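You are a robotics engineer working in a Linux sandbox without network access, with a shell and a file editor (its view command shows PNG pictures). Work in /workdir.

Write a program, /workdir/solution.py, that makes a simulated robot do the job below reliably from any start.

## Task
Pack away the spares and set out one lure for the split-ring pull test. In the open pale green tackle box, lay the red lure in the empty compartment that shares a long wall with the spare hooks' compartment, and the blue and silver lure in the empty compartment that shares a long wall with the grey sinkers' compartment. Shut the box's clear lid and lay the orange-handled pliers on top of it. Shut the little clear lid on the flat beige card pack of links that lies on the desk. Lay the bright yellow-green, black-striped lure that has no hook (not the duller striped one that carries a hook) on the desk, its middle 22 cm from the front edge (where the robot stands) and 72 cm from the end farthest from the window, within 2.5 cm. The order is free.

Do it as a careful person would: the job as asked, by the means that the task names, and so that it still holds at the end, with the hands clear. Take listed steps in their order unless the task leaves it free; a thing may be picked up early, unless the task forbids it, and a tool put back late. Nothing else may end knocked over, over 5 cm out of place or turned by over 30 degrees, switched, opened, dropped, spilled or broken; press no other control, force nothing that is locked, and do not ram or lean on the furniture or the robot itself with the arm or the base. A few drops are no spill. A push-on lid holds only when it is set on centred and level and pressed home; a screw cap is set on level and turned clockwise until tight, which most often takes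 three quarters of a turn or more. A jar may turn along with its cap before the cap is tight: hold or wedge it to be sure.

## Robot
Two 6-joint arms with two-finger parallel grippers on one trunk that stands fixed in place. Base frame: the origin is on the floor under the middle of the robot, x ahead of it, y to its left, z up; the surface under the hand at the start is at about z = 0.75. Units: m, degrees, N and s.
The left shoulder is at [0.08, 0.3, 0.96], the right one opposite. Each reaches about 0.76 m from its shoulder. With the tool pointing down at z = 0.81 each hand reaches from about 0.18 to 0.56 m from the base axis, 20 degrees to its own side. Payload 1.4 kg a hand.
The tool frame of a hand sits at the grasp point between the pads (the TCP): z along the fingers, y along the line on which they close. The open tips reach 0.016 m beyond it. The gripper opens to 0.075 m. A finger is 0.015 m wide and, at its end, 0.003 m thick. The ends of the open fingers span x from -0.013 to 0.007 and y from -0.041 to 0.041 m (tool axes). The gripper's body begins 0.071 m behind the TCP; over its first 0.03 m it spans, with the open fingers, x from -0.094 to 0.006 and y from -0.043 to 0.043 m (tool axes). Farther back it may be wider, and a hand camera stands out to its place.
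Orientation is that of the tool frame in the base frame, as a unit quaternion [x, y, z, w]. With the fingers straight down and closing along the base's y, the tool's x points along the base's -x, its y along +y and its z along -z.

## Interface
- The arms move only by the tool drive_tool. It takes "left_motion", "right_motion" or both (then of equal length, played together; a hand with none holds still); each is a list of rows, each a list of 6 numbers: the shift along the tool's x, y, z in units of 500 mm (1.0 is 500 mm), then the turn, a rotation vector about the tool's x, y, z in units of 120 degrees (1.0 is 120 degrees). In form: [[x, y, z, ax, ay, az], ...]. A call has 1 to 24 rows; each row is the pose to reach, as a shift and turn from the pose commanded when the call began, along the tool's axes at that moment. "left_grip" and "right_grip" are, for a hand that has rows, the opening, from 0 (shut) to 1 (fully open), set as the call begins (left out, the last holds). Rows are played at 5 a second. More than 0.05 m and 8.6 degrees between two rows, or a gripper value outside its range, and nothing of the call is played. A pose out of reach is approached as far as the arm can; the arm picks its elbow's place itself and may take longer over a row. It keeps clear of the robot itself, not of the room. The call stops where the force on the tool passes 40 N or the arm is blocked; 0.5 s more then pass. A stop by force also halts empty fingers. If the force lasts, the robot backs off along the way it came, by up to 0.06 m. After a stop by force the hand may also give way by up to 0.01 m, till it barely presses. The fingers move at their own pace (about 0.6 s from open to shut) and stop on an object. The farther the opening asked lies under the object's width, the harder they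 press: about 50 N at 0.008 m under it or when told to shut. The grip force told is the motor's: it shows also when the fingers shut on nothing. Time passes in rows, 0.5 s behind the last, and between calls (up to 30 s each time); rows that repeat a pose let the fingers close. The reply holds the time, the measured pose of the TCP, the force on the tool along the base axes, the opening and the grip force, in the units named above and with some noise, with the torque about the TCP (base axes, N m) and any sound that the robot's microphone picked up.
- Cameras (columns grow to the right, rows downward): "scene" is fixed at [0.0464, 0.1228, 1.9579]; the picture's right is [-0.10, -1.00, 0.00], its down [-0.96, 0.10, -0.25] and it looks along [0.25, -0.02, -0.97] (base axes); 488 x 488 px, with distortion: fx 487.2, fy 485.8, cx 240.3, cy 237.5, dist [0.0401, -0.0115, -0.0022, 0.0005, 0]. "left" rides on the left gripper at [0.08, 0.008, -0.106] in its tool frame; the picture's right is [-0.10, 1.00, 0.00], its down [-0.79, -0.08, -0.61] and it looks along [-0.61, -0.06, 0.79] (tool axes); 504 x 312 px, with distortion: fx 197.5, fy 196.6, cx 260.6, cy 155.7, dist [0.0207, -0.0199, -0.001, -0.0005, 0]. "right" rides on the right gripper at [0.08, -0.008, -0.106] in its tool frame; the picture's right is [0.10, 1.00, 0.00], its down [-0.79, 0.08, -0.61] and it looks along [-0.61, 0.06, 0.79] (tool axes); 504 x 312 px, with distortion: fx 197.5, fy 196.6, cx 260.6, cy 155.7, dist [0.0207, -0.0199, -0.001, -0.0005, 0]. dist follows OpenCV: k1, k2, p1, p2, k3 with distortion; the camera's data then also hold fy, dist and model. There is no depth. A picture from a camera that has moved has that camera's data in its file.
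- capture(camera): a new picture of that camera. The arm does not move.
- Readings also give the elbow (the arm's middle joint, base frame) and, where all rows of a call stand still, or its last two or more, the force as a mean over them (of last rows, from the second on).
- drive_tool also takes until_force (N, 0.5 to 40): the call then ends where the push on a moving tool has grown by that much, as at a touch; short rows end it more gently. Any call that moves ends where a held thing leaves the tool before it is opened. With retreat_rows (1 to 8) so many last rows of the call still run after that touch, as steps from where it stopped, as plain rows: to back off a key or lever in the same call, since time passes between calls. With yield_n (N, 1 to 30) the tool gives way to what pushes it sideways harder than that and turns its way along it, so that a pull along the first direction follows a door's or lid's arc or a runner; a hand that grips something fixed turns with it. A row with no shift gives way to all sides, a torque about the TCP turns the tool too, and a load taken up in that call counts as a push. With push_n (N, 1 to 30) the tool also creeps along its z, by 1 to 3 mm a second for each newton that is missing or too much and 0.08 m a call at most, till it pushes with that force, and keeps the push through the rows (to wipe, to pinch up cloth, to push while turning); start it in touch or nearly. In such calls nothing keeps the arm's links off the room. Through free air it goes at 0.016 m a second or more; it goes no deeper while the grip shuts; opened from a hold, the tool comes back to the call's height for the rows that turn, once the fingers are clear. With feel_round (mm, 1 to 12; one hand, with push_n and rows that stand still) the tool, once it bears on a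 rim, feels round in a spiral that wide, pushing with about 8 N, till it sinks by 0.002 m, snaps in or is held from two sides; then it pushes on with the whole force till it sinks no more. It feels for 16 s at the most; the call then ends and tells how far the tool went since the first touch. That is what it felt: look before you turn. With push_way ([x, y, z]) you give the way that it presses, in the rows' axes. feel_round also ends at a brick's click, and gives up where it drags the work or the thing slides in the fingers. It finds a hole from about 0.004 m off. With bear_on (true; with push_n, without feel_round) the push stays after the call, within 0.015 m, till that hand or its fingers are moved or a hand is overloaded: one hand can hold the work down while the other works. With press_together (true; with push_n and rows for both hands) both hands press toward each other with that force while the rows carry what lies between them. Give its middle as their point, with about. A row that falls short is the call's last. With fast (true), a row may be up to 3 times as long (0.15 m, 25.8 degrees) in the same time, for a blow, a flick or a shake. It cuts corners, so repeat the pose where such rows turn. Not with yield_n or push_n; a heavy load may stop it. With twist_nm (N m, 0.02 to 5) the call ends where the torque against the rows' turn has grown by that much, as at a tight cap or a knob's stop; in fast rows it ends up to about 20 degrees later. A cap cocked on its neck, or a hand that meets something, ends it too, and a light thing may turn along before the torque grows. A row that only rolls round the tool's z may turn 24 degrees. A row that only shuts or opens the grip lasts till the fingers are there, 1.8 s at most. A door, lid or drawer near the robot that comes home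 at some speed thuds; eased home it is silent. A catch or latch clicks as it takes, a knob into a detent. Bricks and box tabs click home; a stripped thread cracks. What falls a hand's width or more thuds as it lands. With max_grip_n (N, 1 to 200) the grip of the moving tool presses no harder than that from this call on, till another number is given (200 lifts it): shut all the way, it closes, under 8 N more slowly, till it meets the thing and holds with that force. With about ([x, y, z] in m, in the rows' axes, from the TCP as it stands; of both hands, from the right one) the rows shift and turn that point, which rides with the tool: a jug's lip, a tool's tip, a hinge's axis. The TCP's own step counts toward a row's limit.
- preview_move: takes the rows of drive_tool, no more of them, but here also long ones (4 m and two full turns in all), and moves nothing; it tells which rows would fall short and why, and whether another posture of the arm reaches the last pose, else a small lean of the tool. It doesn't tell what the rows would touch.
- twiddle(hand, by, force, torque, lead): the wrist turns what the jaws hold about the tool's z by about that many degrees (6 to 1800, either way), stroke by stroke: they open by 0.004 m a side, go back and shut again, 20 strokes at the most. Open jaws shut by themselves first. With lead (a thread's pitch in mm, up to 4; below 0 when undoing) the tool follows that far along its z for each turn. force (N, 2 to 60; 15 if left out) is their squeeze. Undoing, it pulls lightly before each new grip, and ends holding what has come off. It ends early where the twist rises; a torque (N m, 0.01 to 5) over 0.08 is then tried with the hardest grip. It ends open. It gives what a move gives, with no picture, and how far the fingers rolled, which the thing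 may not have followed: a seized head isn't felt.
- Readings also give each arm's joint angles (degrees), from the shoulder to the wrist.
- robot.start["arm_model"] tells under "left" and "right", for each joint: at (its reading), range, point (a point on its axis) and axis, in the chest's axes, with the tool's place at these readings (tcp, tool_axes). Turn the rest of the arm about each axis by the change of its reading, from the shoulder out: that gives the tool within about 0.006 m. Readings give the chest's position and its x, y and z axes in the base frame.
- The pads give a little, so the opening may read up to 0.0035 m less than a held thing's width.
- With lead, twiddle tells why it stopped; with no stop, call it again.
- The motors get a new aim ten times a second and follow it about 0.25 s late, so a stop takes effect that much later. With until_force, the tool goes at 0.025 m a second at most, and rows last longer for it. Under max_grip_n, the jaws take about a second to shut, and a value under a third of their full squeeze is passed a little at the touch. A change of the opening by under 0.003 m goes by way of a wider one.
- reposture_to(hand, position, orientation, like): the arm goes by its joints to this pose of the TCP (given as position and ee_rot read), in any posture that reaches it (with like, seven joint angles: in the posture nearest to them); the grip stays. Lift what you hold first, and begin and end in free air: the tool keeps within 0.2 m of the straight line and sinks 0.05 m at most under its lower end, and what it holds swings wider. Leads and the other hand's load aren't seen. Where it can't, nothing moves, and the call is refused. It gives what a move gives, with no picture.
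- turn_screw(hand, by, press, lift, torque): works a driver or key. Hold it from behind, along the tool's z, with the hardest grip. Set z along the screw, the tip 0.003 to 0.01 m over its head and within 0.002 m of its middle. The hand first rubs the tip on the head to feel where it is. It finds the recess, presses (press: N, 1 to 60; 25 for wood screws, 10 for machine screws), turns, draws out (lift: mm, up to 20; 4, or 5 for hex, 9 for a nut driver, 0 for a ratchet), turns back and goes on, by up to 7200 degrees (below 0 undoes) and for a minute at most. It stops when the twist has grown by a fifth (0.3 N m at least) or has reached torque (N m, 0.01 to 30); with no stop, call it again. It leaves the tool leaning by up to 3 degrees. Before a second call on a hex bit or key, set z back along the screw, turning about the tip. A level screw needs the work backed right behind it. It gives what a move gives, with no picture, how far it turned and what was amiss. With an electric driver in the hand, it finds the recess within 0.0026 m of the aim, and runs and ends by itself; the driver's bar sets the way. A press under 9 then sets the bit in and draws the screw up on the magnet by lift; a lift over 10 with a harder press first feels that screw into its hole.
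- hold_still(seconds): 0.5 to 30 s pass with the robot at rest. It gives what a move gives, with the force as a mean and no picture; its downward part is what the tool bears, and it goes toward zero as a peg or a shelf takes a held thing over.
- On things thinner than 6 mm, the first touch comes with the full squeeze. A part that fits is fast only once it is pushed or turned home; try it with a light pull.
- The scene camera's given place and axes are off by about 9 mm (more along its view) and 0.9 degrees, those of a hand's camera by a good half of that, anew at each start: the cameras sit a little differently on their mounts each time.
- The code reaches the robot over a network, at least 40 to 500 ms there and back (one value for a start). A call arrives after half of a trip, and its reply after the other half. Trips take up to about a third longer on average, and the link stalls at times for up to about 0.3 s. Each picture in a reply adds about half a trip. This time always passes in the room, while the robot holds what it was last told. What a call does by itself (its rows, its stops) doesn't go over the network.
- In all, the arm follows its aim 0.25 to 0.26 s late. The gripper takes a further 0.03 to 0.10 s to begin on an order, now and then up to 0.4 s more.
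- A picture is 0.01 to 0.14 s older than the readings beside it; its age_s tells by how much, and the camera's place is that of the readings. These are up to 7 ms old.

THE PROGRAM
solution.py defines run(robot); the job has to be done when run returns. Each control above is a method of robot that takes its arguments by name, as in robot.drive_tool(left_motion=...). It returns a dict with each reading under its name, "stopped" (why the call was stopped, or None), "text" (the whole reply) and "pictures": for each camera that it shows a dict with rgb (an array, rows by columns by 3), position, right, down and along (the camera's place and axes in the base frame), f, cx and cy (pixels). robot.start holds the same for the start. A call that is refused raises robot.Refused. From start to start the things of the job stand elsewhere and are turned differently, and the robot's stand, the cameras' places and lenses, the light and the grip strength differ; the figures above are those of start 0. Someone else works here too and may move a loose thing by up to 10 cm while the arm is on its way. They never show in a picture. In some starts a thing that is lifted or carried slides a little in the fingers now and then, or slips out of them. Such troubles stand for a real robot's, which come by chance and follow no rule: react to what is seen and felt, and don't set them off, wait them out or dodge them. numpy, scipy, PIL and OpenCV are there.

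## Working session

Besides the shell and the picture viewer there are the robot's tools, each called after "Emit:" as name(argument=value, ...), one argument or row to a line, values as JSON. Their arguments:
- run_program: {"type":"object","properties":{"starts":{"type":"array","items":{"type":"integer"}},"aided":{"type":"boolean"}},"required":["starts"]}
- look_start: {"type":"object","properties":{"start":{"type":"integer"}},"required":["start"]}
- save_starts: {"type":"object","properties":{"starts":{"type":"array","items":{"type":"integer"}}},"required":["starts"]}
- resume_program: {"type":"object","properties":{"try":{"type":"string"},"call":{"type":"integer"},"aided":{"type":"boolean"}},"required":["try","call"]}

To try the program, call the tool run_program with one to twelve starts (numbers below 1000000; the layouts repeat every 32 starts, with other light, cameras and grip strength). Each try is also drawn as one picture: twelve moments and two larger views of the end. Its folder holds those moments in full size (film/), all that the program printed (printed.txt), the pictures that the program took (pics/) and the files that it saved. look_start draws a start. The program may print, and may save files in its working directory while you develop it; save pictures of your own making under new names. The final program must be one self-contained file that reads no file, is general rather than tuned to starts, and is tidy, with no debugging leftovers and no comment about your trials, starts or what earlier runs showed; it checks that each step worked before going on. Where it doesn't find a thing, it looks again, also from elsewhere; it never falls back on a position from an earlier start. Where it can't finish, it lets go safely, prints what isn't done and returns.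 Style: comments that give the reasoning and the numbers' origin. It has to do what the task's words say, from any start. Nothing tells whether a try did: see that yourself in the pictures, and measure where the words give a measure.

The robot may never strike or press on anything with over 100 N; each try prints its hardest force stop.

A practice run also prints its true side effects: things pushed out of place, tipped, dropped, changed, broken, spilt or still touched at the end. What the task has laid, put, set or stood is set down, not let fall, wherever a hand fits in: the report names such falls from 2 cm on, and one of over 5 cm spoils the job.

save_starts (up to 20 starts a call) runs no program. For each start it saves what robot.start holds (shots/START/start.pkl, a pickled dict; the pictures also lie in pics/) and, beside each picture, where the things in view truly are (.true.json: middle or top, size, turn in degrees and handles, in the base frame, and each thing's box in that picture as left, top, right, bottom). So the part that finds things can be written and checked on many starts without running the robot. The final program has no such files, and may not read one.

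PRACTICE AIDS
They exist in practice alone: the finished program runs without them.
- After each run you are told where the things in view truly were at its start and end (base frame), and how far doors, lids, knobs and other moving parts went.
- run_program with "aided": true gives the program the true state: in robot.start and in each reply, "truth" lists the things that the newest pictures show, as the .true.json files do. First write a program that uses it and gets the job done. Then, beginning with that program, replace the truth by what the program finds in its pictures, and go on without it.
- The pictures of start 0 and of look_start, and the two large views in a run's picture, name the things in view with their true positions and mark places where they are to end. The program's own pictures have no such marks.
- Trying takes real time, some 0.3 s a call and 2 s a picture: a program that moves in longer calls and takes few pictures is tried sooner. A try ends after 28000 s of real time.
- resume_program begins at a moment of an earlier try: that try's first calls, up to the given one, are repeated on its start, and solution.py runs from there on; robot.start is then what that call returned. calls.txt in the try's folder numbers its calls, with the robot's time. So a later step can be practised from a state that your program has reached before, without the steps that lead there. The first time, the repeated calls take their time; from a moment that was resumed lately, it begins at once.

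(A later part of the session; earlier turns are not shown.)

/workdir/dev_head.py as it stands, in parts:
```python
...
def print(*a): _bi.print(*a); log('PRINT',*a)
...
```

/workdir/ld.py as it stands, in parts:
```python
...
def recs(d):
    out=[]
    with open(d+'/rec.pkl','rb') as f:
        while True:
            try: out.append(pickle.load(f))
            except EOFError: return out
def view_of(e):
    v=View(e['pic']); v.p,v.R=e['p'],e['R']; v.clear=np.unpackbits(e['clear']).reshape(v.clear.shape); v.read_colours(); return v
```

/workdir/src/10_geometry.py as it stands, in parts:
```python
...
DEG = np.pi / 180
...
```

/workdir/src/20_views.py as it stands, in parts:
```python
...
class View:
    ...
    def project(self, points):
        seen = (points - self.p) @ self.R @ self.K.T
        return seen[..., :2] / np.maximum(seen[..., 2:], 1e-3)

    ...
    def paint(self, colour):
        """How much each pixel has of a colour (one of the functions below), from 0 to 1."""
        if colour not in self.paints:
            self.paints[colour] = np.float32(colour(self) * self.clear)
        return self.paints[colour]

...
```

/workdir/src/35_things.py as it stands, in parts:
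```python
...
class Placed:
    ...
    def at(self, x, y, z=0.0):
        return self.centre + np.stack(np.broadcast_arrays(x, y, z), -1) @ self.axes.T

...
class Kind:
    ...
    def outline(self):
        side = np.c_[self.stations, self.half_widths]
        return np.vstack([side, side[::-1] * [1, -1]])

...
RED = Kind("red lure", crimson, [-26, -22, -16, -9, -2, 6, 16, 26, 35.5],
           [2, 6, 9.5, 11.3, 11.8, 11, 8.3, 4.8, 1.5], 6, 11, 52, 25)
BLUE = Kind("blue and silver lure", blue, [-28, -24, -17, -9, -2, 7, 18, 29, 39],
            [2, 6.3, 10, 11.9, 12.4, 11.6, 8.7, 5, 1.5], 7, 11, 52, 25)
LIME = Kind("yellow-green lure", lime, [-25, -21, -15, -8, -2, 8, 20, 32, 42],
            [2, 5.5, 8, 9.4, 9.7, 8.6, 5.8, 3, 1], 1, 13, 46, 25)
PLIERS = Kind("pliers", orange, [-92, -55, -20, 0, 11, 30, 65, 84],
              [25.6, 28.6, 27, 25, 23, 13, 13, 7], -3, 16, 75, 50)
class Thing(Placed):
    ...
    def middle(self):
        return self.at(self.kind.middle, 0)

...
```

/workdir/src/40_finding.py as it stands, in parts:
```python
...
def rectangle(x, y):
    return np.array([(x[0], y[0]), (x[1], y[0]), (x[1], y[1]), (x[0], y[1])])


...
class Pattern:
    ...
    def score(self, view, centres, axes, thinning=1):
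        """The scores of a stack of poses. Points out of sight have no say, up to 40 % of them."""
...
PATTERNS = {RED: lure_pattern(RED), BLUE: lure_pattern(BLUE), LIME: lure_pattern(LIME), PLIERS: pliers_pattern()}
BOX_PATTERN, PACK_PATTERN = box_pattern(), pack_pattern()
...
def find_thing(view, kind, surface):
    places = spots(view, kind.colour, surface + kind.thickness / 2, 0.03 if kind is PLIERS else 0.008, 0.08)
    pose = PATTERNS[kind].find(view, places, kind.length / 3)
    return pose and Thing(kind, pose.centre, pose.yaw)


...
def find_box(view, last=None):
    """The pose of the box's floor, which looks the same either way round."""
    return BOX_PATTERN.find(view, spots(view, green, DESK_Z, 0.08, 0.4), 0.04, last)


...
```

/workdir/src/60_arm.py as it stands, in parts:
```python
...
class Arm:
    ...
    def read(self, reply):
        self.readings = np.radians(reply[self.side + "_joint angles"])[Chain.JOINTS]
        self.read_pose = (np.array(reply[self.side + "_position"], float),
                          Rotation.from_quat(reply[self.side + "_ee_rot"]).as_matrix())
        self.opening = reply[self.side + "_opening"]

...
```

View /workdir/runs/009_start1/film.png

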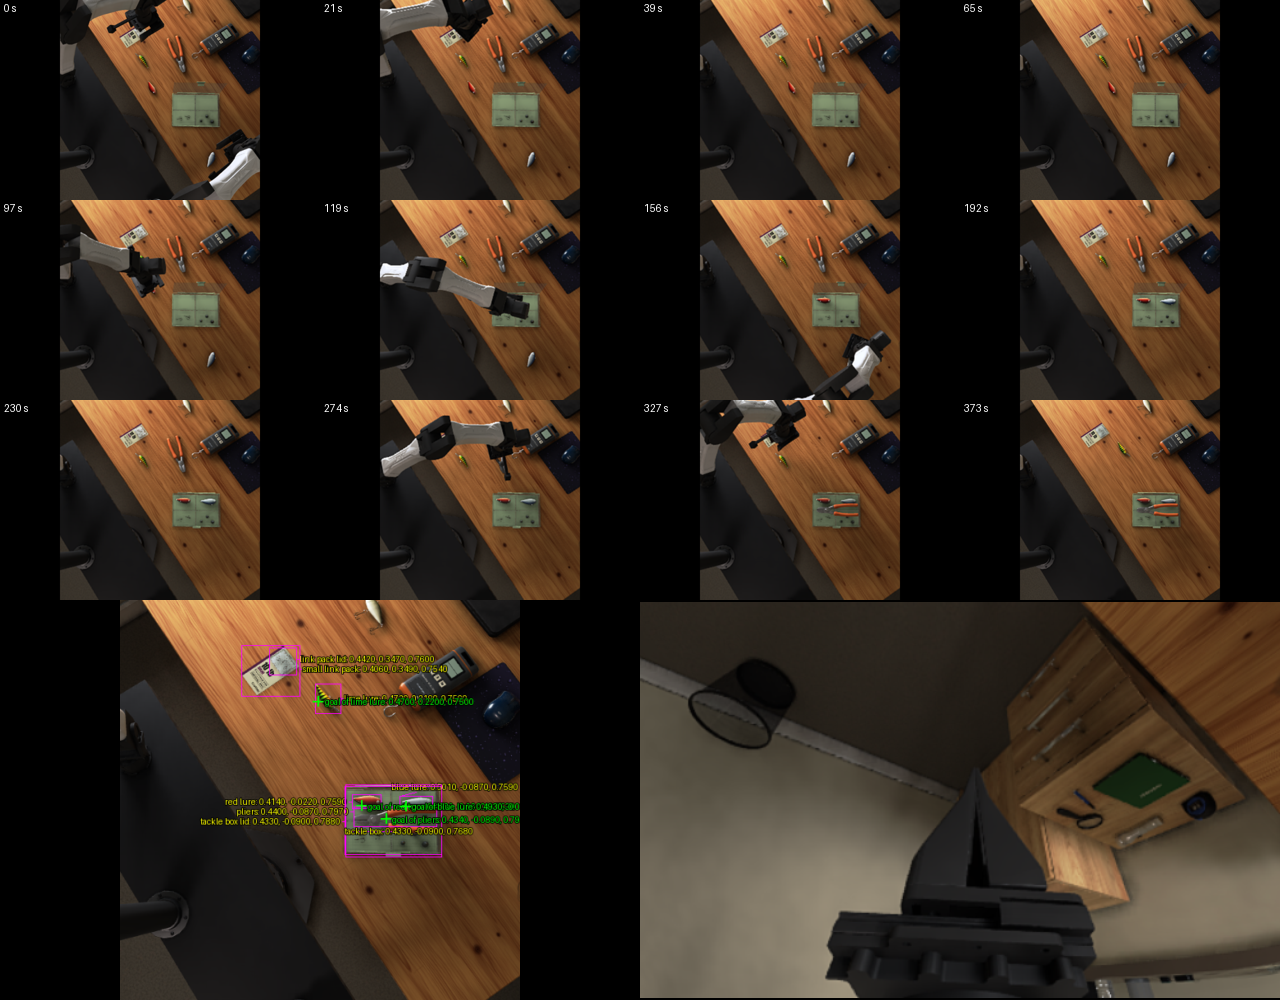

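```bash
cd /workdir && cat runs/009_start1/log.txt | cut -c1-200; cat runs/009_start1/printed.txt
```

```text
   0 c0   t0    ===== get_bearings
   3 c1   t2      glide left (396.6 300.4 1000.0) miss (-0.7 -0.2 4.1) (0.0 0.2 -0.0) F [-2.2, -0.6, -3.1] o 74.7
   6 c2   t6      travel left (200.0 580.0 1000.0) miss (-1.1 -0.7 -1.2) (0.5 -0.6 0.2) o 52.8
   9 c3   t8      glide right (397.8 -296.9 1000.0) miss (-0.4 -0.1 1.8) (-0.0 0.1 0.0) F [-3.3, 0.2, -1.8] o 75.0
  12 c4   t12     travel right (200.0 -580.0 1000.0) miss (-1.6 0.0 2.6) (-0.2 -0.4 -0.5) o 52.7
  15 c5   t12   glance
  19 c6   t15     travel left (330.0 360.0 1000.0) miss (-2.3 0.4 4.5) (0.2 0.2 -0.3) o 52.8
  23 c7   t15   look left True (7.0 -0.2 9.4) (-0.4 -1.6 -0.6) at (335.7 357.4 1001.1)
  29 c8   t21     travel left (440.0 300.0 1000.0) miss (4.7 -0.9 -1.4) (0.5 -0.2 -0.2) o 52.8
  32 c9   t21   look left True (1.6 -2.2 -0.1) (0.0 0.3 -0.1) at (435.4 301.3 1000.8)
  40 c10  t28     travel left (440.0 200.0 1000.0) miss (-0.7 0.1 3.5) (-1.0 -0.3 0.6) o 52.8
  44 c11  t28   look left True (-1.0 -2.3 -2.9) (0.9 0.5 0.0) at (440.2 200.3 993.5)
  50 c12  t33     travel left (360.0 120.0 1000.0) miss (0.2 -0.7 -0.9) (0.6 0.3 -0.6) o 52.8
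  53 c13  t33   look left True (-0.0 1.4 0.1) (0.6 -0.2 0.2) at (359.0 120.8 1000.5)
  60 c14  t39     travel left (200.0 580.0 1000.0) miss (-1.4 1.0 -0.0) (-0.3 -0.1 0.1) o 52.8
  65 c15  t42     travel right (330.0 -360.0 1000.0) miss (1.2 -0.3 -0.7) (-0.1 0.3 0.6) o 52.7
  68 c16  t42   look right True (0.5 -2.1 9.3) (1.5 0.8 -2.9) at (325.1 -357.6 1003.8)
  74 c17  t48     travel right (440.0 -300.0 1000.0) miss (2.3 1.3 -0.9) (-0.3 0.1 0.5) o 52.7
  77 c18  t48   look right True (2.0 -2.8 -1.0) (-0.1 0.2 0.2) at (438.3 -302.4 1000.3)
  84 c19  t54     travel right (440.0 -200.0 1000.0) miss (-0.9 -0.1 1.8) (0.6 -0.3 -0.5) o 52.7
  87 c20  t54   look right True (-1.9 0.7 -0.0) (-0.4 0.5 0.4) at (440.0 -200.3 997.4)
  92 c21  t59     travel right (360.0 -120.0 1000.0) miss (-0.3 1.5 -0.6) (-0.4 -0.1 0.4) o 52.7
  95 c22  t59   look right True (-0.6 -2.2 -0.1) (-0.4 -0.1 -0.2) at (359.1 -122.8 1000.2)
 101 c23  t65     travel right (200.0 -580.0 1000.0) miss (-1.9 0.7 -0.4) (-0.1 -0.4 -0.1) o 52.7
 101 c23  t65   calibrated scene (4.8 4.0 -14.4) (0.2 0.8 -0.5)
 104 c24  t65   glance
 104 c24  t65     pack ('(404.4 346.9 750.0)', '(89.0)', '0.94') -truth (4.4 -3.1) (-1.0)
 105 c24  t65     spot red lure (332.7 102.4 755.5) (84.4) -truth (0.7 -0.6 -0.5) (-0.6) 0.92
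 105 c24  t65     spot blue and silver lure (362.1 -297.4 755.5) (211.8) -truth (-3.9 -0.4 -0.5) (-0.2) 0.94
 105 c24  t65     spot yellow-green lure (373.0 224.7 756.5) (265.7) -truth (5.0 -4.3 0.5) (-4.3) 0.91
 106 c24  t65     spot pliers (514.9 156.4 758.0) (253.2) -truth (8.9 -7.6 0.0) (0.2) 0.76
 106 c24  t65     plan_look 0.87
 113 c25  t72     travel right (440.4 -107.8 929.9) miss (2.0 -0.9 -2.9) (-0.5 0.4 0.3) o 52.7
 116 c26  t72   look right True (1.0 -1.3 -0.7) (-0.3 0.1 0.0) at (438.9 -108.0 932.5)
 117 c26  t72     box ('(429.7 -91.4 750.0)', '(324.0)', '(96.0)', '0.88') -truth (-2.3 -2.4) (-1.0) 95.0
 117 c26  t72   held {(-1, -1): 'hooks', (1, -1): 'sinkers', (-1, 1): 'nothing', (1, 1): 'nothing'}
 118 c26  t72     plan_look 0.21
 124 c27  t79     travel right (394.6 -544.0 914.2) miss (-3.4 -0.8 3.8) (-0.2 -0.2 -0.3) o 52.7
 127 c28  t79   look right True (0.8 3.5 -2.4) (0.6 -0.9 0.3) at (397.5 -542.4 910.9)
 127 c28  t79   edges (array([ 0.2465, -0.35  ,  0.75  ]), array([ 0.9999, -0.0131,  0.    ])) (array([ 0.2565, -0.5004,  0.75  ]), array([0.0079, 1.    , 0.    ])) goal (473.9 217.4 750.0) [0.385, 0.
 127 c28  t79   ===== pack_red_lure
 130 c28  t79     best_grasp 0.92 ('left', '(52.0)', '-0.8', '(19.1 5.4)', '(0.0)')
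 133 c28  t79     best_grasp 0.92 ('left', '(52.0)', '-0.8', '(19.1 5.4)', '(0.0)')
 133 c28  t79   plan_move red lure left None
 145 c29  t91     travel right (200.0 -580.0 1000.0) miss (-2.6 1.6 -2.0) (0.2 -0.4 -0.7) o 52.7
 151 c30  t97     travel left (328.0 121.1 825.0) miss (-2.5 0.2 -3.9) (-0.1 0.9 -0.4) o 51.9
 155 c31  t97   look left True (-0.5 4.9 0.2) (0.1 -0.2 0.1) at (329.0 122.7 828.2)
 155 c31  t97     spot red lure (330.9 101.6 755.5) (82.7) -truth (-1.1 -1.4 -0.5) (-2.3) 0.94
 159 c32  t101    glide left (328.2 109.7 795.0) miss (-2.4 -1.2 -4.6) (0.2 0.6 -0.4) F [0.4, 0.3, 1.5] o 51.9
 161 c33  t101  look left True (-0.3 2.4 0.2) (0.1 -0.1 0.1) at (330.2 111.6 799.4)
 162 c33  t101    spot red lure (330.5 101.8 755.5) (82.6) -truth (-1.5 -1.2 -0.5) (-2.4) 0.95
 165 c34  t104    glide left (328.5 104.6 780.0) miss (1.9 -0.3 3.6) (-0.2 -0.4 0.6) F [-2.1, 2.1, 1.4] o 51.9
 167 c35  t106    glide left (329.0 101.0 770.0) miss (0.7 -1.4 -2.2) (-0.1 -0.2 0.2) F [-1.1, 3.4, 4.9] o 51.9
 173 c36  t109    jaws 0.0 -> 22.3 {'max_grip_n': 7} 6.1
 175 c37  t111    jaws 0.0 -> 22.1 {'max_grip_n': 25} 22.9
 181 c38  t114    glide left (326.3 120.7 825.0) miss (4.0 -2.6 4.9) (-0.8 -0.7 0.1) F [0.7, -1.5, -2.8] o 22.1
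 181 c38  t114  take True opening 22.1 (1.8 -0.0 16.7)
 182 c38  t114    plan_laying 0.31 0.8 (-3.4 19.4 14.6) (-0.9 8.4) 0.4
 191 c39  t119    travel left (403.1 -31.6 830.9) miss (5.0 0.3 -1.5) (0.3 -0.4 0.8) o 22.1
 195 c40  t119  look left True (-2.6 0.3 -3.6) (0.8 -0.7 -0.4) at (398.6 -31.6 830.6)
 196 c40  t119    box ('(426.6 -90.3 750.0)', '(323.9)', '(96.0)', '0.86') -truth (-5.4 -1.3) (-1.1) 95.0
 201 c41  t123    glide left (403.9 -30.7 810.9) miss (-0.4 2.5 -5.8) (0.1 0.2 0.4) F [-0.7, -0.3, 1.3] o 22.1
 204 c42  t125    glide left (407.6 -31.0 790.9) miss (-0.0 1.1 0.2) (0.4 0.3 -0.1) F [-0.7, -0.1, 2.1] o 22.1
 207 c43  t127    glide left (410.4 -31.2 775.9) miss (2.2 -2.4 -0.7) (-0.3 -0.5 -0.3) F [-3.1, 3.6, 2.2] o 22.1
 207 c43  t127  let_go opening 22.1 (408.1 -28.8 776.5) [-3.1, 3.6, 2.2]
 210 c44  t129    jaws 31.1 -> 30.9 {} 0.1
 213 c45  t132    glide left (400.2 -30.5 830.9) miss (0.9 -4.2 11.5) (-1.2 -0.9 0.0) F [0.5, 0.0, -2.2] o 30.9
 216 c46  t132  look left True (-0.7 1.3 -2.9) (0.5 -0.4 -0.1) at (399.7 -25.8 818.5)
 216 c46  t132    spot red lure (412.8 -24.8 758.5) (141.1) -truth (-1.2 -3.8 -0.5) (0.1) 0.91
 216 c46  t132  ===== pack_blue_lure
 218 c46  t132    best_grasp 0.60 ('right', '(52.0)', '-0.3', '(2.8 1.1)', '(0.0)')
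 219 c46  t132    best_grasp 0.60 ('right', '(52.0)', '-0.3', '(2.8 1.1)', '(0.0)')
 219 c46  t132  plan_move blue and silver lure right None
 234 c48  t144    travel left (200.0 580.0 1000.0) miss (0.2 3.6 -0.6) (0.0 -0.2 -0.1) o 30.9
 238 c49  t147    travel right (366.0 -296.4 821.9) miss (-3.3 2.5 -5.8) (0.2 0.9 0.5) o 51.9
 241 c50  t147  look right True (-1.5 -2.1 1.2) (-0.0 -0.0 -0.1) at (368.2 -299.0 827.4)
 242 c50  t147    spot blue and silver lure (360.2 -298.9 755.5) (211.9) -truth (-5.8 -1.9 -0.5) (-0.1) 0.96
 245 c51  t151    glide right (365.1 -296.7 791.9) miss (-3.5 2.4 -3.8) (0.3 0.7 0.5) F [0.6, -0.7, 2.0] o 51.9
 248 c52  t151  look right True (0.1 -1.2 1.0) (-0.1 -0.0 -0.1) at (368.4 -299.2 795.7)
 248 c52  t151    spot blue and silver lure (360.0 -298.6 755.5) (211.6) -truth (-6.0 -1.6 -0.5) (-0.4) 0.96
 251 c53  t154    glide right (365.3 -295.8 776.9) miss (0.1 -0.1 0.4) (0.3 -0.3 -0.4) F [0.0, -0.9, 1.8] o 51.9
 253 c54  t156    glide right (365.6 -295.4 766.9) miss (-0.7 0.3 -1.1) (0.3 0.1 -0.4) F [-2.8, -0.5, 3.5] o 51.9
 258 c55  t159    jaws 0.0 -> 31.6 {'max_grip_n': 7} 6.9
 260 c56  t161    jaws 0.0 -> 30.7 {'max_grip_n': 25} 23.6
 265 c57  t163    glide right (363.9 -297.6 821.9) miss (2.7 0.2 5.5) (0.5 -0.9 -0.1) F [0.4, 0.1, -2.8] o 30.7
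 265 c57  t163  take True opening 30.7 (1.6 0.0 12.1)
 266 c57  t163    plan_laying 1.00 0.2 (0.5 2.9 11.4) (1.3 6.0) 0.6
 277 c58  t170    travel right (490.3 -98.9 827.6) miss (-0.1 3.5 -0.8) (0.7 0.0 -0.3) o 30.7
 281 c59  t170  look right True (-0.5 -2.1 -0.8) (-0.3 -0.2 -0.0) at (490.6 -103.1 828.4)
 281 c59  t170    box ('(433.2 -96.4 750.0)', '(325.0)', '(96.0)', '0.79') -truth (0.2 -6.4) (-1.0) 95.2
 282 c59  t170    plan_laying 1.00 0.5 (0.8 2.6 11.4) (0.6 6.0) 0.2
 289 c60  t174    travel right (500.3 -100.2 827.6) miss (-1.2 -1.4 -1.0) (0.1 0.3 0.5) o 30.7
 292 c61  t174  look right True (-1.4 -0.3 -0.3) (-0.1 -0.1 0.2) at (501.5 -98.8 828.6)
 292 c61  t174    box ('(434.0 -96.0 750.0)', '(324.3)', '(96.0)', '0.72') -truth (1.0 -6.0) (-1.7) 95.2
 297 c62  t177    glide right (501.7 -100.1 807.6) miss (-1.8 -1.4 -3.3) (0.2 0.5 -0.3) F [-8.0, -1.7, 1.3] o 30.7
 301 c63  t179    glide right (502.3 -99.5 787.6) miss (-0.3 -0.5 0.1) (-0.2 -0.1 0.1) F [-3.5, -0.7, 1.8] o 30.7
 305 c64  t181    glide right (502.8 -99.1 772.6) miss (-0.4 -0.1 -2.7) (-0.1 -0.0 0.1) F [0.6, 0.3, 2.0] o 30.7
 305 c64  t181  let_go opening 30.7 (503.2 -99.0 775.3) [0.6, 0.3, 2.0]
 307 c65  t182    jaws 39.7 -> 40.1 {} 0.0
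 311 c66  t185    glide right (501.1 -100.7 827.6) miss (3.9 -0.5 10.8) (-0.0 -1.3 -0.0) F [-0.2, 0.7, -2.5] o 40.1
 313 c67  t185  look right True (-1.4 -1.1 -0.7) (0.0 0.0 0.3) at (497.2 -100.1 816.6)
 314 c67  t185    spot blue and silver lure (499.2 -93.6 758.5) (144.9) -truth (-1.8 -6.6 -0.5) (-1.1) 0.96
 314 c67  t185  ===== shut_box
 320 c68  t191    travel right (200.0 -580.0 1000.0) miss (-5.1 1.5 3.9) (-0.2 -0.1 -0.0) o 40.1
 323 c69  t191  glance
 324 c69  t191    pack ('(404.3 347.8 750.0)', '(88.9)', '0.95') -truth (4.3 -2.2) (-1.1)
 324 c69  t191    box ('(431.5 -94.8 750.0)', '(324.4)', '(96.0)', '0.70') -truth (-1.5 -4.8) (-1.6) 95.1
 324 c69  t191    spot red lure (412.7 -24.3 758.5) (139.4) -truth (-1.3 -2.3 -0.5) (-1.6) 0.93
 325 c69  t191    spot blue and silver lure (497.9 -91.5 758.5) (143.8) -truth (-3.1 -4.5 -0.5) (-2.2) 0.94
 325 c69  t191    spot yellow-green lure (372.7 225.1 756.5) (265.3) -truth (4.7 -3.9 0.5) (-4.7) 0.91
 326 c69  t191    spot pliers (514.3 155.0 758.0) (253.0) -truth (8.3 -9.0 0.0) (0.0) 0.76
 327 c69  t191    plan_push 0.07
 328 c69  t191    plan_push 0.20
 335 c70  t199    jaws 0.0 -> 0.0 {} 24.4
 346 c72  t208    travel right (491.7 1.8 927.5) miss (1.3 -0.0 -2.8) (-0.5 -0.1 0.4) o 0.0
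 349 c73  t208  look right True (-0.6 -1.6 -0.9) (-0.5 -0.3 0.0) at (491.5 1.6 930.1)
 350 c73  t208    box ('(433.2 -89.8 750.0)', '(325.0)', '(94.0)', '0.75') -truth (0.2 0.2) (-1.0) 95.1
 362 c75  t218  swung right (395.1 -134.6 805.2) miss (-0.3 -3.2 -6.6)
 366 c76  t220     call drive_tool ['heard: thud']
 366 c76  t220    glide right (395.1 -134.6 791.2) miss (-0.7 -3.5 -15.5) (-0.2 0.4 -0.1) F [1.3, 1.7, 9.9] o 0.0
 370 c77  t222    glide right (395.1 -134.6 845.2) miss (4.2 0.2 8.7) (0.5 -0.8 -0.2) F [-0.1, 0.3, -2.2] o 0.0
 378 c79  t230    travel right (200.0 -580.0 1000.0) miss (-2.9 -0.5 3.8) (-0.3 -0.5 -0.6) o 0.0
 381 c80  t230  glance
 381 c80  t230    pack ('(405.1 348.9 750.0)', '(88.9)', '0.96') -truth (5.1 -1.1) (-1.1)
 381 c80  t230    box ('(432.4 -94.2 750.0)', '(324.7)', '(2.5)', '0.67') -truth (-0.6 -4.2) (-1.3) -0.0
 382 c80  t230    spot yellow-green lure (373.5 226.0 756.5) (265.2) -truth (5.5 -3.0 0.5) (-4.8) 0.91
 382 c80  t230    spot pliers (515.6 156.2 758.0) (253.1) -truth (9.6 -7.8 0.0) (0.1) 0.77
 382 c80  t230  ===== lay_pliers
 384 c80  t230    best_grasp 0.31 ('left', '(75.0)', '0.8', '(19.4 -0.6)', '(0.0)')
 384 c80  t230  plan_move pliers left None
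 394 c82  t240    travel left (522.0 175.0 822.8) miss (-2.0 -3.5 -3.9) (-0.4 0.3 -0.3) o 74.6
 396 c83  t240  look left True (-0.3 -1.4 1.7) (0.3 0.1 0.2) at (523.0 178.6 827.5)
 396 c83  t240    spot pliers (516.8 164.2 758.0) (252.8) -truth (10.8 0.2 0.0) (-0.2) 0.74
 400 c84  t244    glide left (519.9 172.9 792.8) miss (-3.9 -1.5 -7.0) (0.1 1.0 -0.2) F [0.2, 0.6, 2.1] o 74.6
 403 c85  t244  look left True (0.1 -1.3 1.3) (0.2 0.0 0.0) at (523.6 174.4 800.2)
 403 c85  t244    spot pliers (512.8 151.6 758.0) (252.7) -truth (6.8 -12.4 0.0) (-0.3) 0.74
 406 c86  t248    glide left (523.3 182.9 822.8) miss (2.9 0.6 9.0) (-0.4 -0.8 0.1) F [-0.7, 0.3, -1.5] o 74.6
 406 c86  t248  take False opening 74.6 None
 408 c86  t248    best_grasp 0.25 ('left', '(75.0)', '-0.2', '(17.1 -0.4)', '(0.0)')
 408 c86  t248  plan_move pliers left None
 420 c88  t258    travel left (505.5 129.9 822.7) miss (-0.1 -0.9 7.2) (0.0 -0.8 0.3) o 74.6
 423 c89  t258  look left True (0.8 -0.2 -0.3) (-0.0 -0.0 0.1) at (505.7 130.7 815.3)
 423 c89  t258    spot pliers (516.0 157.0 758.0) (251.3) -truth (10.0 -7.0 0.0) (-1.7) 0.56
 427 c90  t262    glide left (511.4 144.2 792.7) miss (-1.5 3.9 -6.4) (0.5 0.7 -0.4) F [0.8, -1.3, 0.6] o 74.6
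 429 c91  t262  look left True (-1.1 -2.9 0.7) (-0.0 -0.1 -0.2) at (512.7 140.0 799.0)
 430 c91  t262    spot pliers (516.1 157.0 758.0) (251.4) -truth (10.1 -7.0 0.0) (-1.6) 0.55
 433 c92  t265    glide left (513.1 148.5 777.7) miss (1.3 -0.6 -0.3) (-0.0 -0.1 0.5) F [-1.7, 0.5, 0.8] o 74.6
 434 c93  t267    glide left (514.2 151.4 767.7) miss (1.5 -0.1 -0.4) (-0.4 -0.4 0.3) F [-5.7, 1.5, 2.3] o 74.6
 439 c94  t270    jaws 0.0 -> 48.4 {'max_grip_n': 7} 7.6
 442 c95  t271    jaws 0.0 -> 48.0 {'max_grip_n': 50} 50.3
 447 c96  t274    glide left (508.4 135.5 822.7) miss (6.0 -2.8 15.1) (-0.7 -1.6 0.3) F [3.5, -0.6, -4.8] o 48.0
 447 c96  t274  take True opening 48.0 (0.3 -0.0 10.6)
 448 c96  t274    plan_laying 0.09 0.1 (-0.2 17.1 -0.0) (0.3 -0.1) 0.7
 459 c97  t280    travel left (417.7 -83.9 863.4) miss (2.7 -4.0 4.4) (-0.9 -0.3 -0.5) o 48.0
 461 c98  t280  look left True (-0.4 0.5 -1.5) (0.5 -0.1 0.1) at (415.0 -79.7 858.6)
 462 c98  t280    box ('(433.9 -94.8 750.0)', '(324.5)', '(1.0)', '0.66') -truth (0.9 -4.8) (-1.5) -0.0
 466 c99  t284    glide left (422.9 -86.9 843.4) miss (1.9 -2.2 1.7) (-0.8 -0.4 -0.0) F [-1.9, 0.8, -0.2] o 48.0
 470 c100 t286    glide left (426.6 -89.6 823.4) miss (0.7 0.9 -3.3) (0.1 0.2 0.2) F [-1.1, 0.7, -0.6] o 48.0
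 473 c101 t287    glide left (429.4 -91.6 808.4) miss (1.0 0.5 -1.7) (0.2 -0.1 0.2) F [-6.6, 6.1, -0.1] o 48.0
 473 c101 t287  let_go opening 48.0 (428.3 -92.1 810.2) [-6.6, 6.1, -0.1]
 477 c102 t290    jaws 57.0 -> 56.7 {} 0.1
 481 c103 t292    glide left (419.2 -84.3 863.4) miss (-0.6 0.7 9.1) (-0.2 -0.4 0.4) F [2.7, -1.4, -1.3] o 56.7
 483 c104 t292  look left True (-0.2 0.1 -2.1) (0.4 -0.1 -0.1) at (419.8 -84.9 853.9)
 484 c104 t292    spot pliers (434.1 -96.8 798.0) (146.1) -truth (-5.9 -9.8 1.0) (-0.9) 0.76
 484 c104 t292  ===== shut_pack
 484 c104 t292    plan_look 0.19
 495 c105 t300    travel left (416.1 394.9 841.1) miss (-1.0 0.6 4.6) (0.0 -0.1 0.6) o 56.7
 498 c106 t300  look left True (2.3 1.4 0.2) (-0.7 -0.3 -0.1) at (418.0 394.1 836.5)
 498 c106 t300    pack ('(403.7 348.4 750.0)', '(89.0)', '0.99') -truth (3.7 -1.6) (-1.0)
 499 c106 t300    plan_push 0.01
 503 c107 t304    jaws 0.0 -> 0.0 {} 39.9
 515 c109 t312    travel left (374.9 347.5 790.5) miss (-1.7 1.2 1.1) (0.5 -0.1 -0.3) o 0.0
 517 c110 t312  look left True (0.6 -0.7 -0.9) (-0.4 -0.1 0.2) at (376.9 346.3 789.5)
 518 c110 t312    pack ('(403.9 348.3 750.0)', '(89.2)', '0.98') -truth (3.9 -1.7) (-0.8)
 525 c111 t317  swung left (450.5 344.6 778.0) miss (0.1 0.9 -4.0)
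 528 c112 t319     call drive_tool ['heard: thud']
 528 c112 t319    glide left (450.5 344.6 764.0) miss (-2.6 0.9 -12.7) (0.4 0.8 0.4) F [-3.9, 0.8, 4.7] o 0.0
 532 c113 t322    glide left (450.5 344.6 818.0) miss (2.0 1.0 5.2) (0.3 -0.5 0.1) F [-0.4, 0.0, -1.6] o 0.0
 532 c113 t322  ===== set_out_lure
 534 c113 t322    best_grasp 0.00 ('left', '(46.0)', '-0.7', '(0.2 0.1)', '(0.0)')
 534 c113 t322  plan_move yellow-green lure left None
 545 c115 t330    travel left (373.6 226.8 821.1) miss (-0.5 0.8 0.1) (0.3 0.0 0.3) o 45.6
 547 c116 t330  look left True (-0.3 2.1 0.2) (-0.2 -0.1 0.1) at (373.9 225.9 821.0)
 547 c116 t330    spot yellow-green lure (372.3 224.5 756.5) (265.5) -truth (4.3 -4.5 0.5) (-4.5) 0.91
 552 c117 t334    glide left (372.4 225.3 791.1) miss (-3.8 1.2 -5.9) (0.4 1.1 0.2) F [-0.2, 1.0, 2.2] o 45.6
 554 c118 t334  look left True (0.3 1.6 0.3) (-0.0 -0.2 0.3) at (376.1 224.2 797.1)
 554 c118 t334    spot yellow-green lure (371.7 226.1 756.5) (268.1) -truth (3.7 -2.9 0.5) (-1.9) 0.90
 558 c119 t337    glide left (371.7 227.0 776.1) miss (-0.1 1.0 0.6) (-0.3 -0.4 0.3) F [-0.9, 0.0, 1.2] o 45.6
 560 c120 t339    glide left (371.7 227.1 766.1) miss (-0.9 0.2 -1.1) (-0.2 0.1 0.1) F [-0.7, -0.4, 3.0] o 45.6
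 564 c121 t342    jaws 0.0 -> 23.2 {'max_grip_n': 7} 5.0
 566 c122 t343    jaws 0.0 -> 22.2 {'max_grip_n': 25} 22.4
 571 c123 t346    glide left (371.8 226.9 821.1) miss (2.1 0.2 2.7) (0.1 -0.4 0.1) F [-0.3, 0.4, -1.6] o 22.2
 571 c123 t346  take True opening 22.2 (-0.1 -0.0 10.8)
 572 c123 t346    plan_laying 0.00 0.7 (0.2 -0.1 -0.1) (-0.0 -0.0) 0.5
 587 c125 t355    travel left (473.9 216.5 822.3) miss (-2.5 0.9 -4.7) (0.3 1.0 -0.5) o 22.2
 590 c126 t355  look left True (-0.2 -0.8 -0.1) (-0.0 0.1 0.2) at (476.4 215.5 827.0)
 594 c127 t358    glide left (473.9 216.5 802.3) miss (-1.8 1.0 -5.8) (0.2 0.8 -0.4) F [-0.5, -0.2, 1.6] o 22.2
 597 c128 t360    glide left (473.9 216.5 782.3) miss (-1.3 0.2 -1.5) (0.1 -0.1 0.1) F [0.0, 0.6, 3.0] o 22.2
 600 c129 t362    glide left (473.9 216.5 767.3) miss (-0.5 -0.5 -0.2) (0.1 -0.1 0.1) F [-0.6, 0.8, 1.2] o 22.2
 600 c129 t362  let_go opening 22.2 (474.4 217.0 767.5) [-0.6, 0.8, 1.2]
 602 c130 t363    jaws 31.2 -> 31.7 {} 0.1
 605 c131 t366    glide left (473.9 216.5 822.3) miss (2.9 -1.2 7.0) (-0.2 -0.7 0.2) F [-0.1, 0.2, -1.0] o 31.7
 608 c132 t366  look left True (-0.4 -0.7 -0.7) (-0.0 0.1 0.1) at (471.0 217.6 815.2)
 608 c132 t366    spot yellow-green lure (471.7 217.9 756.5) (86.0) -truth (-0.3 -1.1 0.5) (-2.0) 0.90
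 608 c132 t366  ===== check_again
 616 c133 t372    travel left (200.0 580.0 1000.0) miss (-3.0 -1.9 1.2) (-0.0 -0.1 0.6) o 31.7
 618 c134 t372  glance
 619 c134 t372    pack ('(409.4 348.5 750.0)', '(90.7)', '0.96') -truth (3.4 -0.5) (-1.3)
 619 c134 t372    box ('(429.4 -92.1 750.0)', '(325.0)', '(2.5)', '0.60') -truth (-3.6 -2.1) (-1.0) -0.0
 619 c134 t372    spot yellow-green lure (471.8 215.5 756.5) (86.4) -truth (-0.2 -3.5 0.5) (-1.6) 0.92
 620 c134 t372    spot pliers (433.3 -96.7 798.0) (145.5) -truth (-6.7 -9.7 1.0) (-1.5) 0.80
 620 c134 t372  END cpu 84
```

```bash
cd /workdir && cat > ov.py <<'EOF'
# usage: ov.py rundir what calls...   overlays of fits
exec(open('ld.py').read())
d=sys.argv[1]; what=sys.argv[2]; calls=[int(a) for a in sys.argv[3:]]
ims=[]
def poly(im,v,pts,c): cv2.polylines(im,[np.int32(v.project(pts))],True,c,1,cv2.LINE_AA)
for e in recs(d):
    if e['call'] not in calls: continue
    v=view_of(e); im=v.rgb.copy(); im=np.uint8(np.clip(im*1.3,0,255)); im[v.clear==0]//=2
    col=green; ctr=None
    if what=='box':
        b=find_box(v)
        if b:
            poly(im,v,b.at(*rectangle((-0.0975,0.0975),(-0.0675,0.0675)).T,0.003),(255,0,255)); poly(im,v,b.at(*rectangle((-0.1,0.1),(-0.07,0.07)).T,0.036),(0,255,255)); ctr=b.centre
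            print(e['call'],b.centre,b.yaw/DEG,BOX_PATTERN.score(v,b.centre[None],b.axes[None]))
    else:
        k={'red':RED,'blue':BLUE,'lime':LIME,'pliers':PLIERS}[what]; col=k.colour
        t=find_thing(v,k,0.75)
        if t:
            poly(im,v,t.at(*k.outline().T),(255,0,255)); ctr=t.middle(); print(e['call'],t.middle(),t.yaw/DEG,PATTERNS[k].score(v,t.centre[None],t.axes[None]))
    m=np.uint8(255*np.dstack([v.paint(col),v.paint(steel if what=='pliers' else col),v.paint(col)*0+0.3*(v.clear==0)]))
    if e['side']=='scene':
        u,w=np.int32(v.project(ctr if ctr is not None else np.array([0.45,0,0.75]))); sl=np.s_[max(w-104,0):max(w-104,0)+208,max(u-168,0):max(u-168,0)+336]; im,m=im[sl],m[sl]
    ims.append(np.hstack([cv2.resize(x,(756,468),interpolation=cv2.INTER_AREA) for x in (im,m)]))
cv2.imwrite('v/a.png',np.vstack(ims)[...,::-1])
EOF
python ov.py runs/009_start1 box 26 40 59 69
```

```text
26 [ 0.43  -0.091  0.75 ] -35.90506798727819 [0.879]
40 [ 0.427 -0.09   0.75 ] -36.12668142534434 [0.862]
59 [ 0.433 -0.096  0.75 ] 145.00730324574403 [0.786]
69 [ 0.432 -0.095  0.75 ] 144.7204181894458 [0.695]
```

View /workdir/v/a.png

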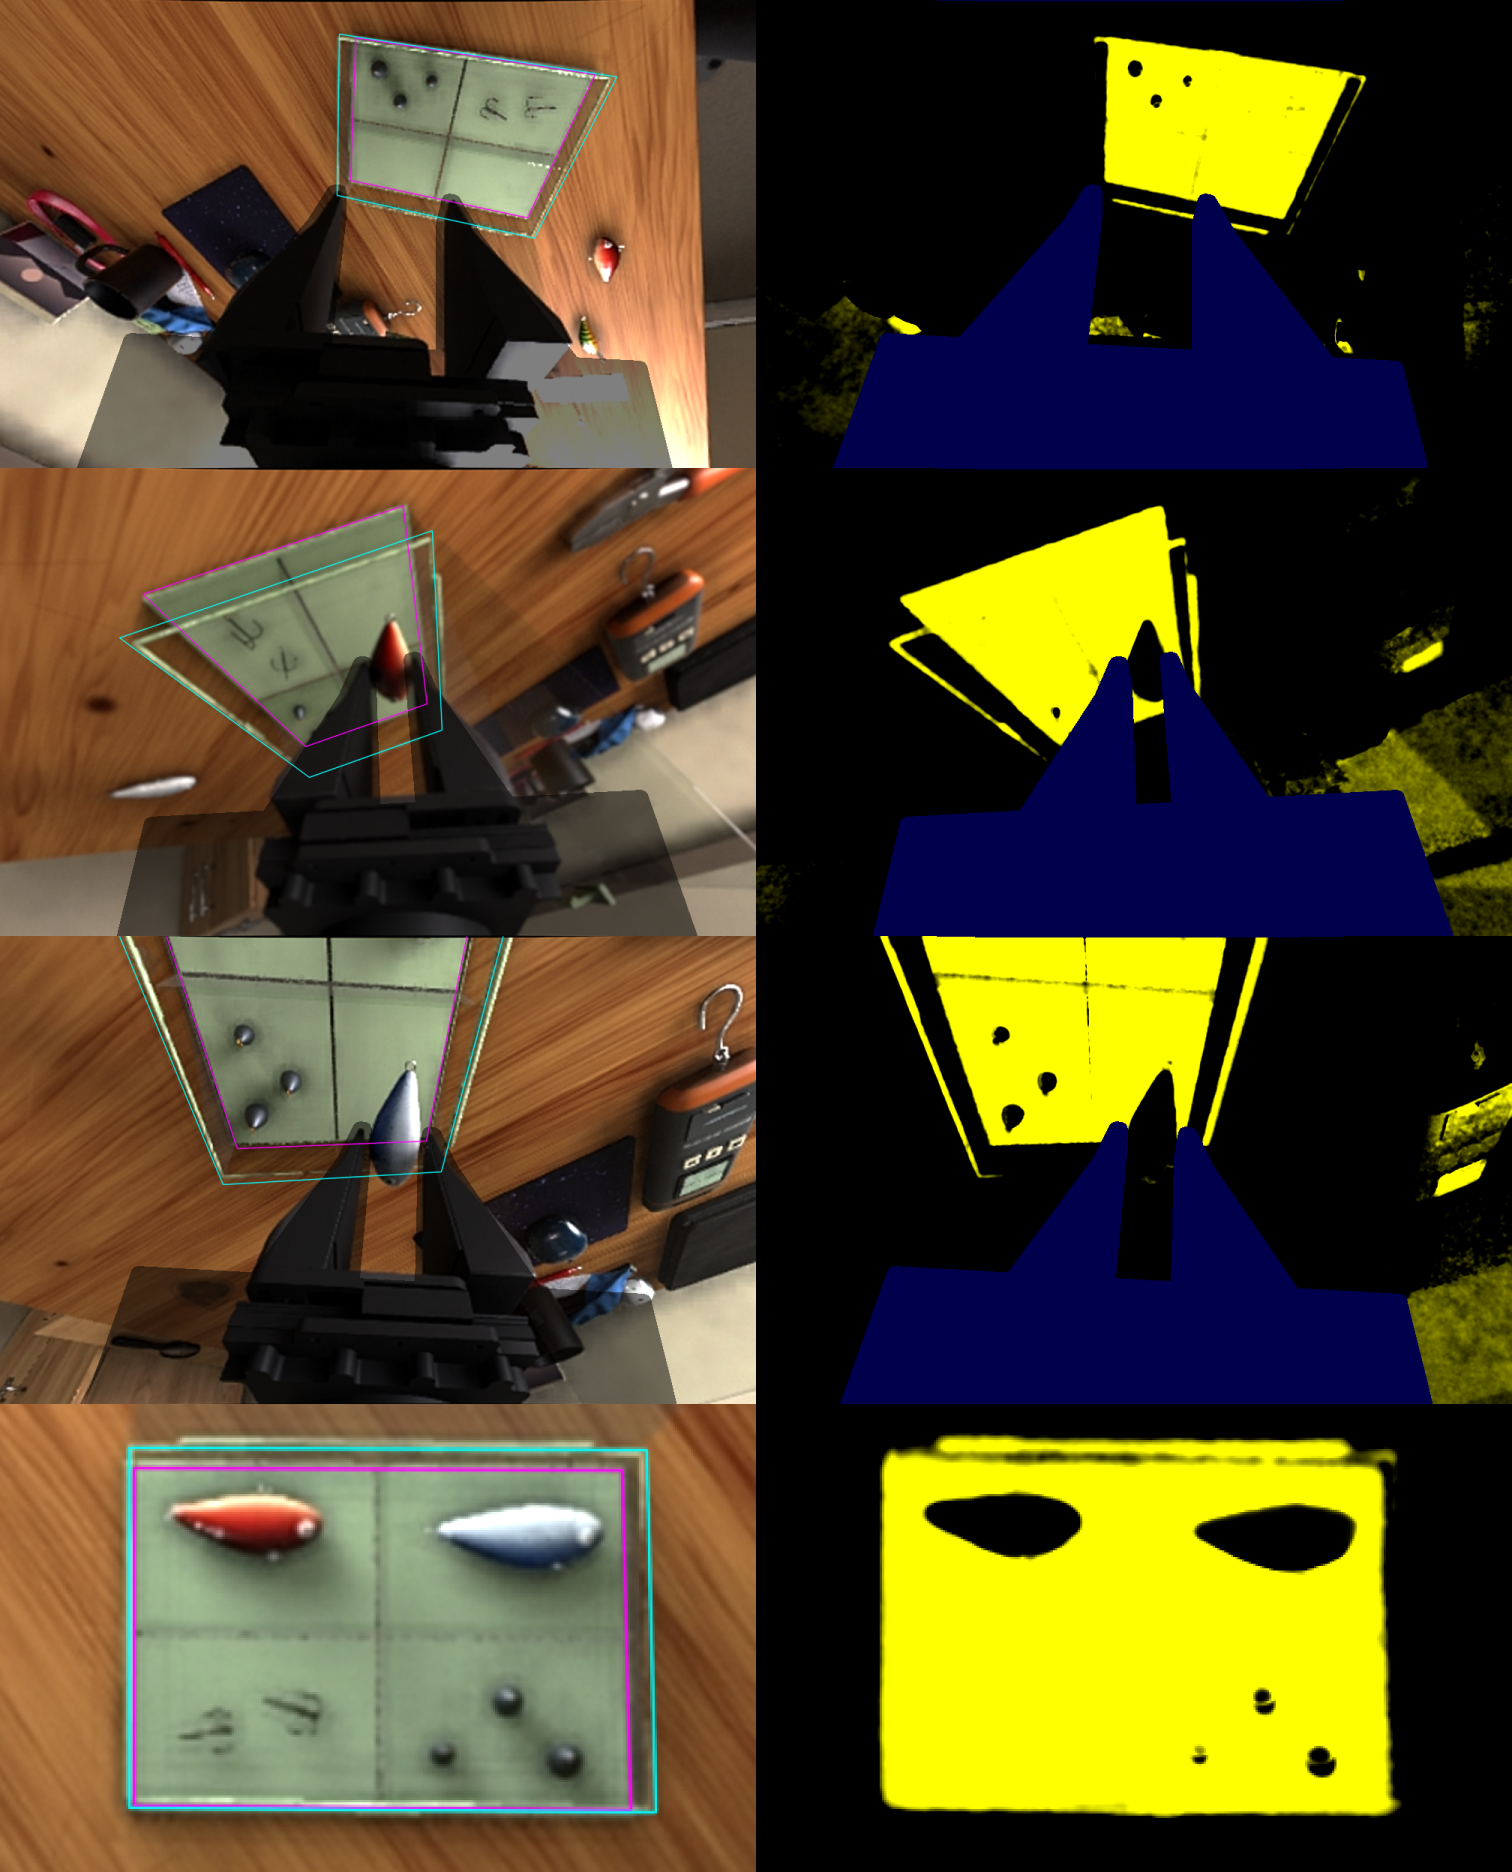

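```bash
cd /workdir && python ov.py runs/009_start1 pliers 80 83 85 89
```

```text
80 [0.516 0.156 0.758] 253.13619287581523 [0.766]
83 [0.517 0.164 0.758] 252.76565760064614 [0.736]
85 [0.513 0.152 0.758] 252.6678931855895 [0.742]
89 [0.516 0.157 0.758] 251.3261925599435 [0.563]
```

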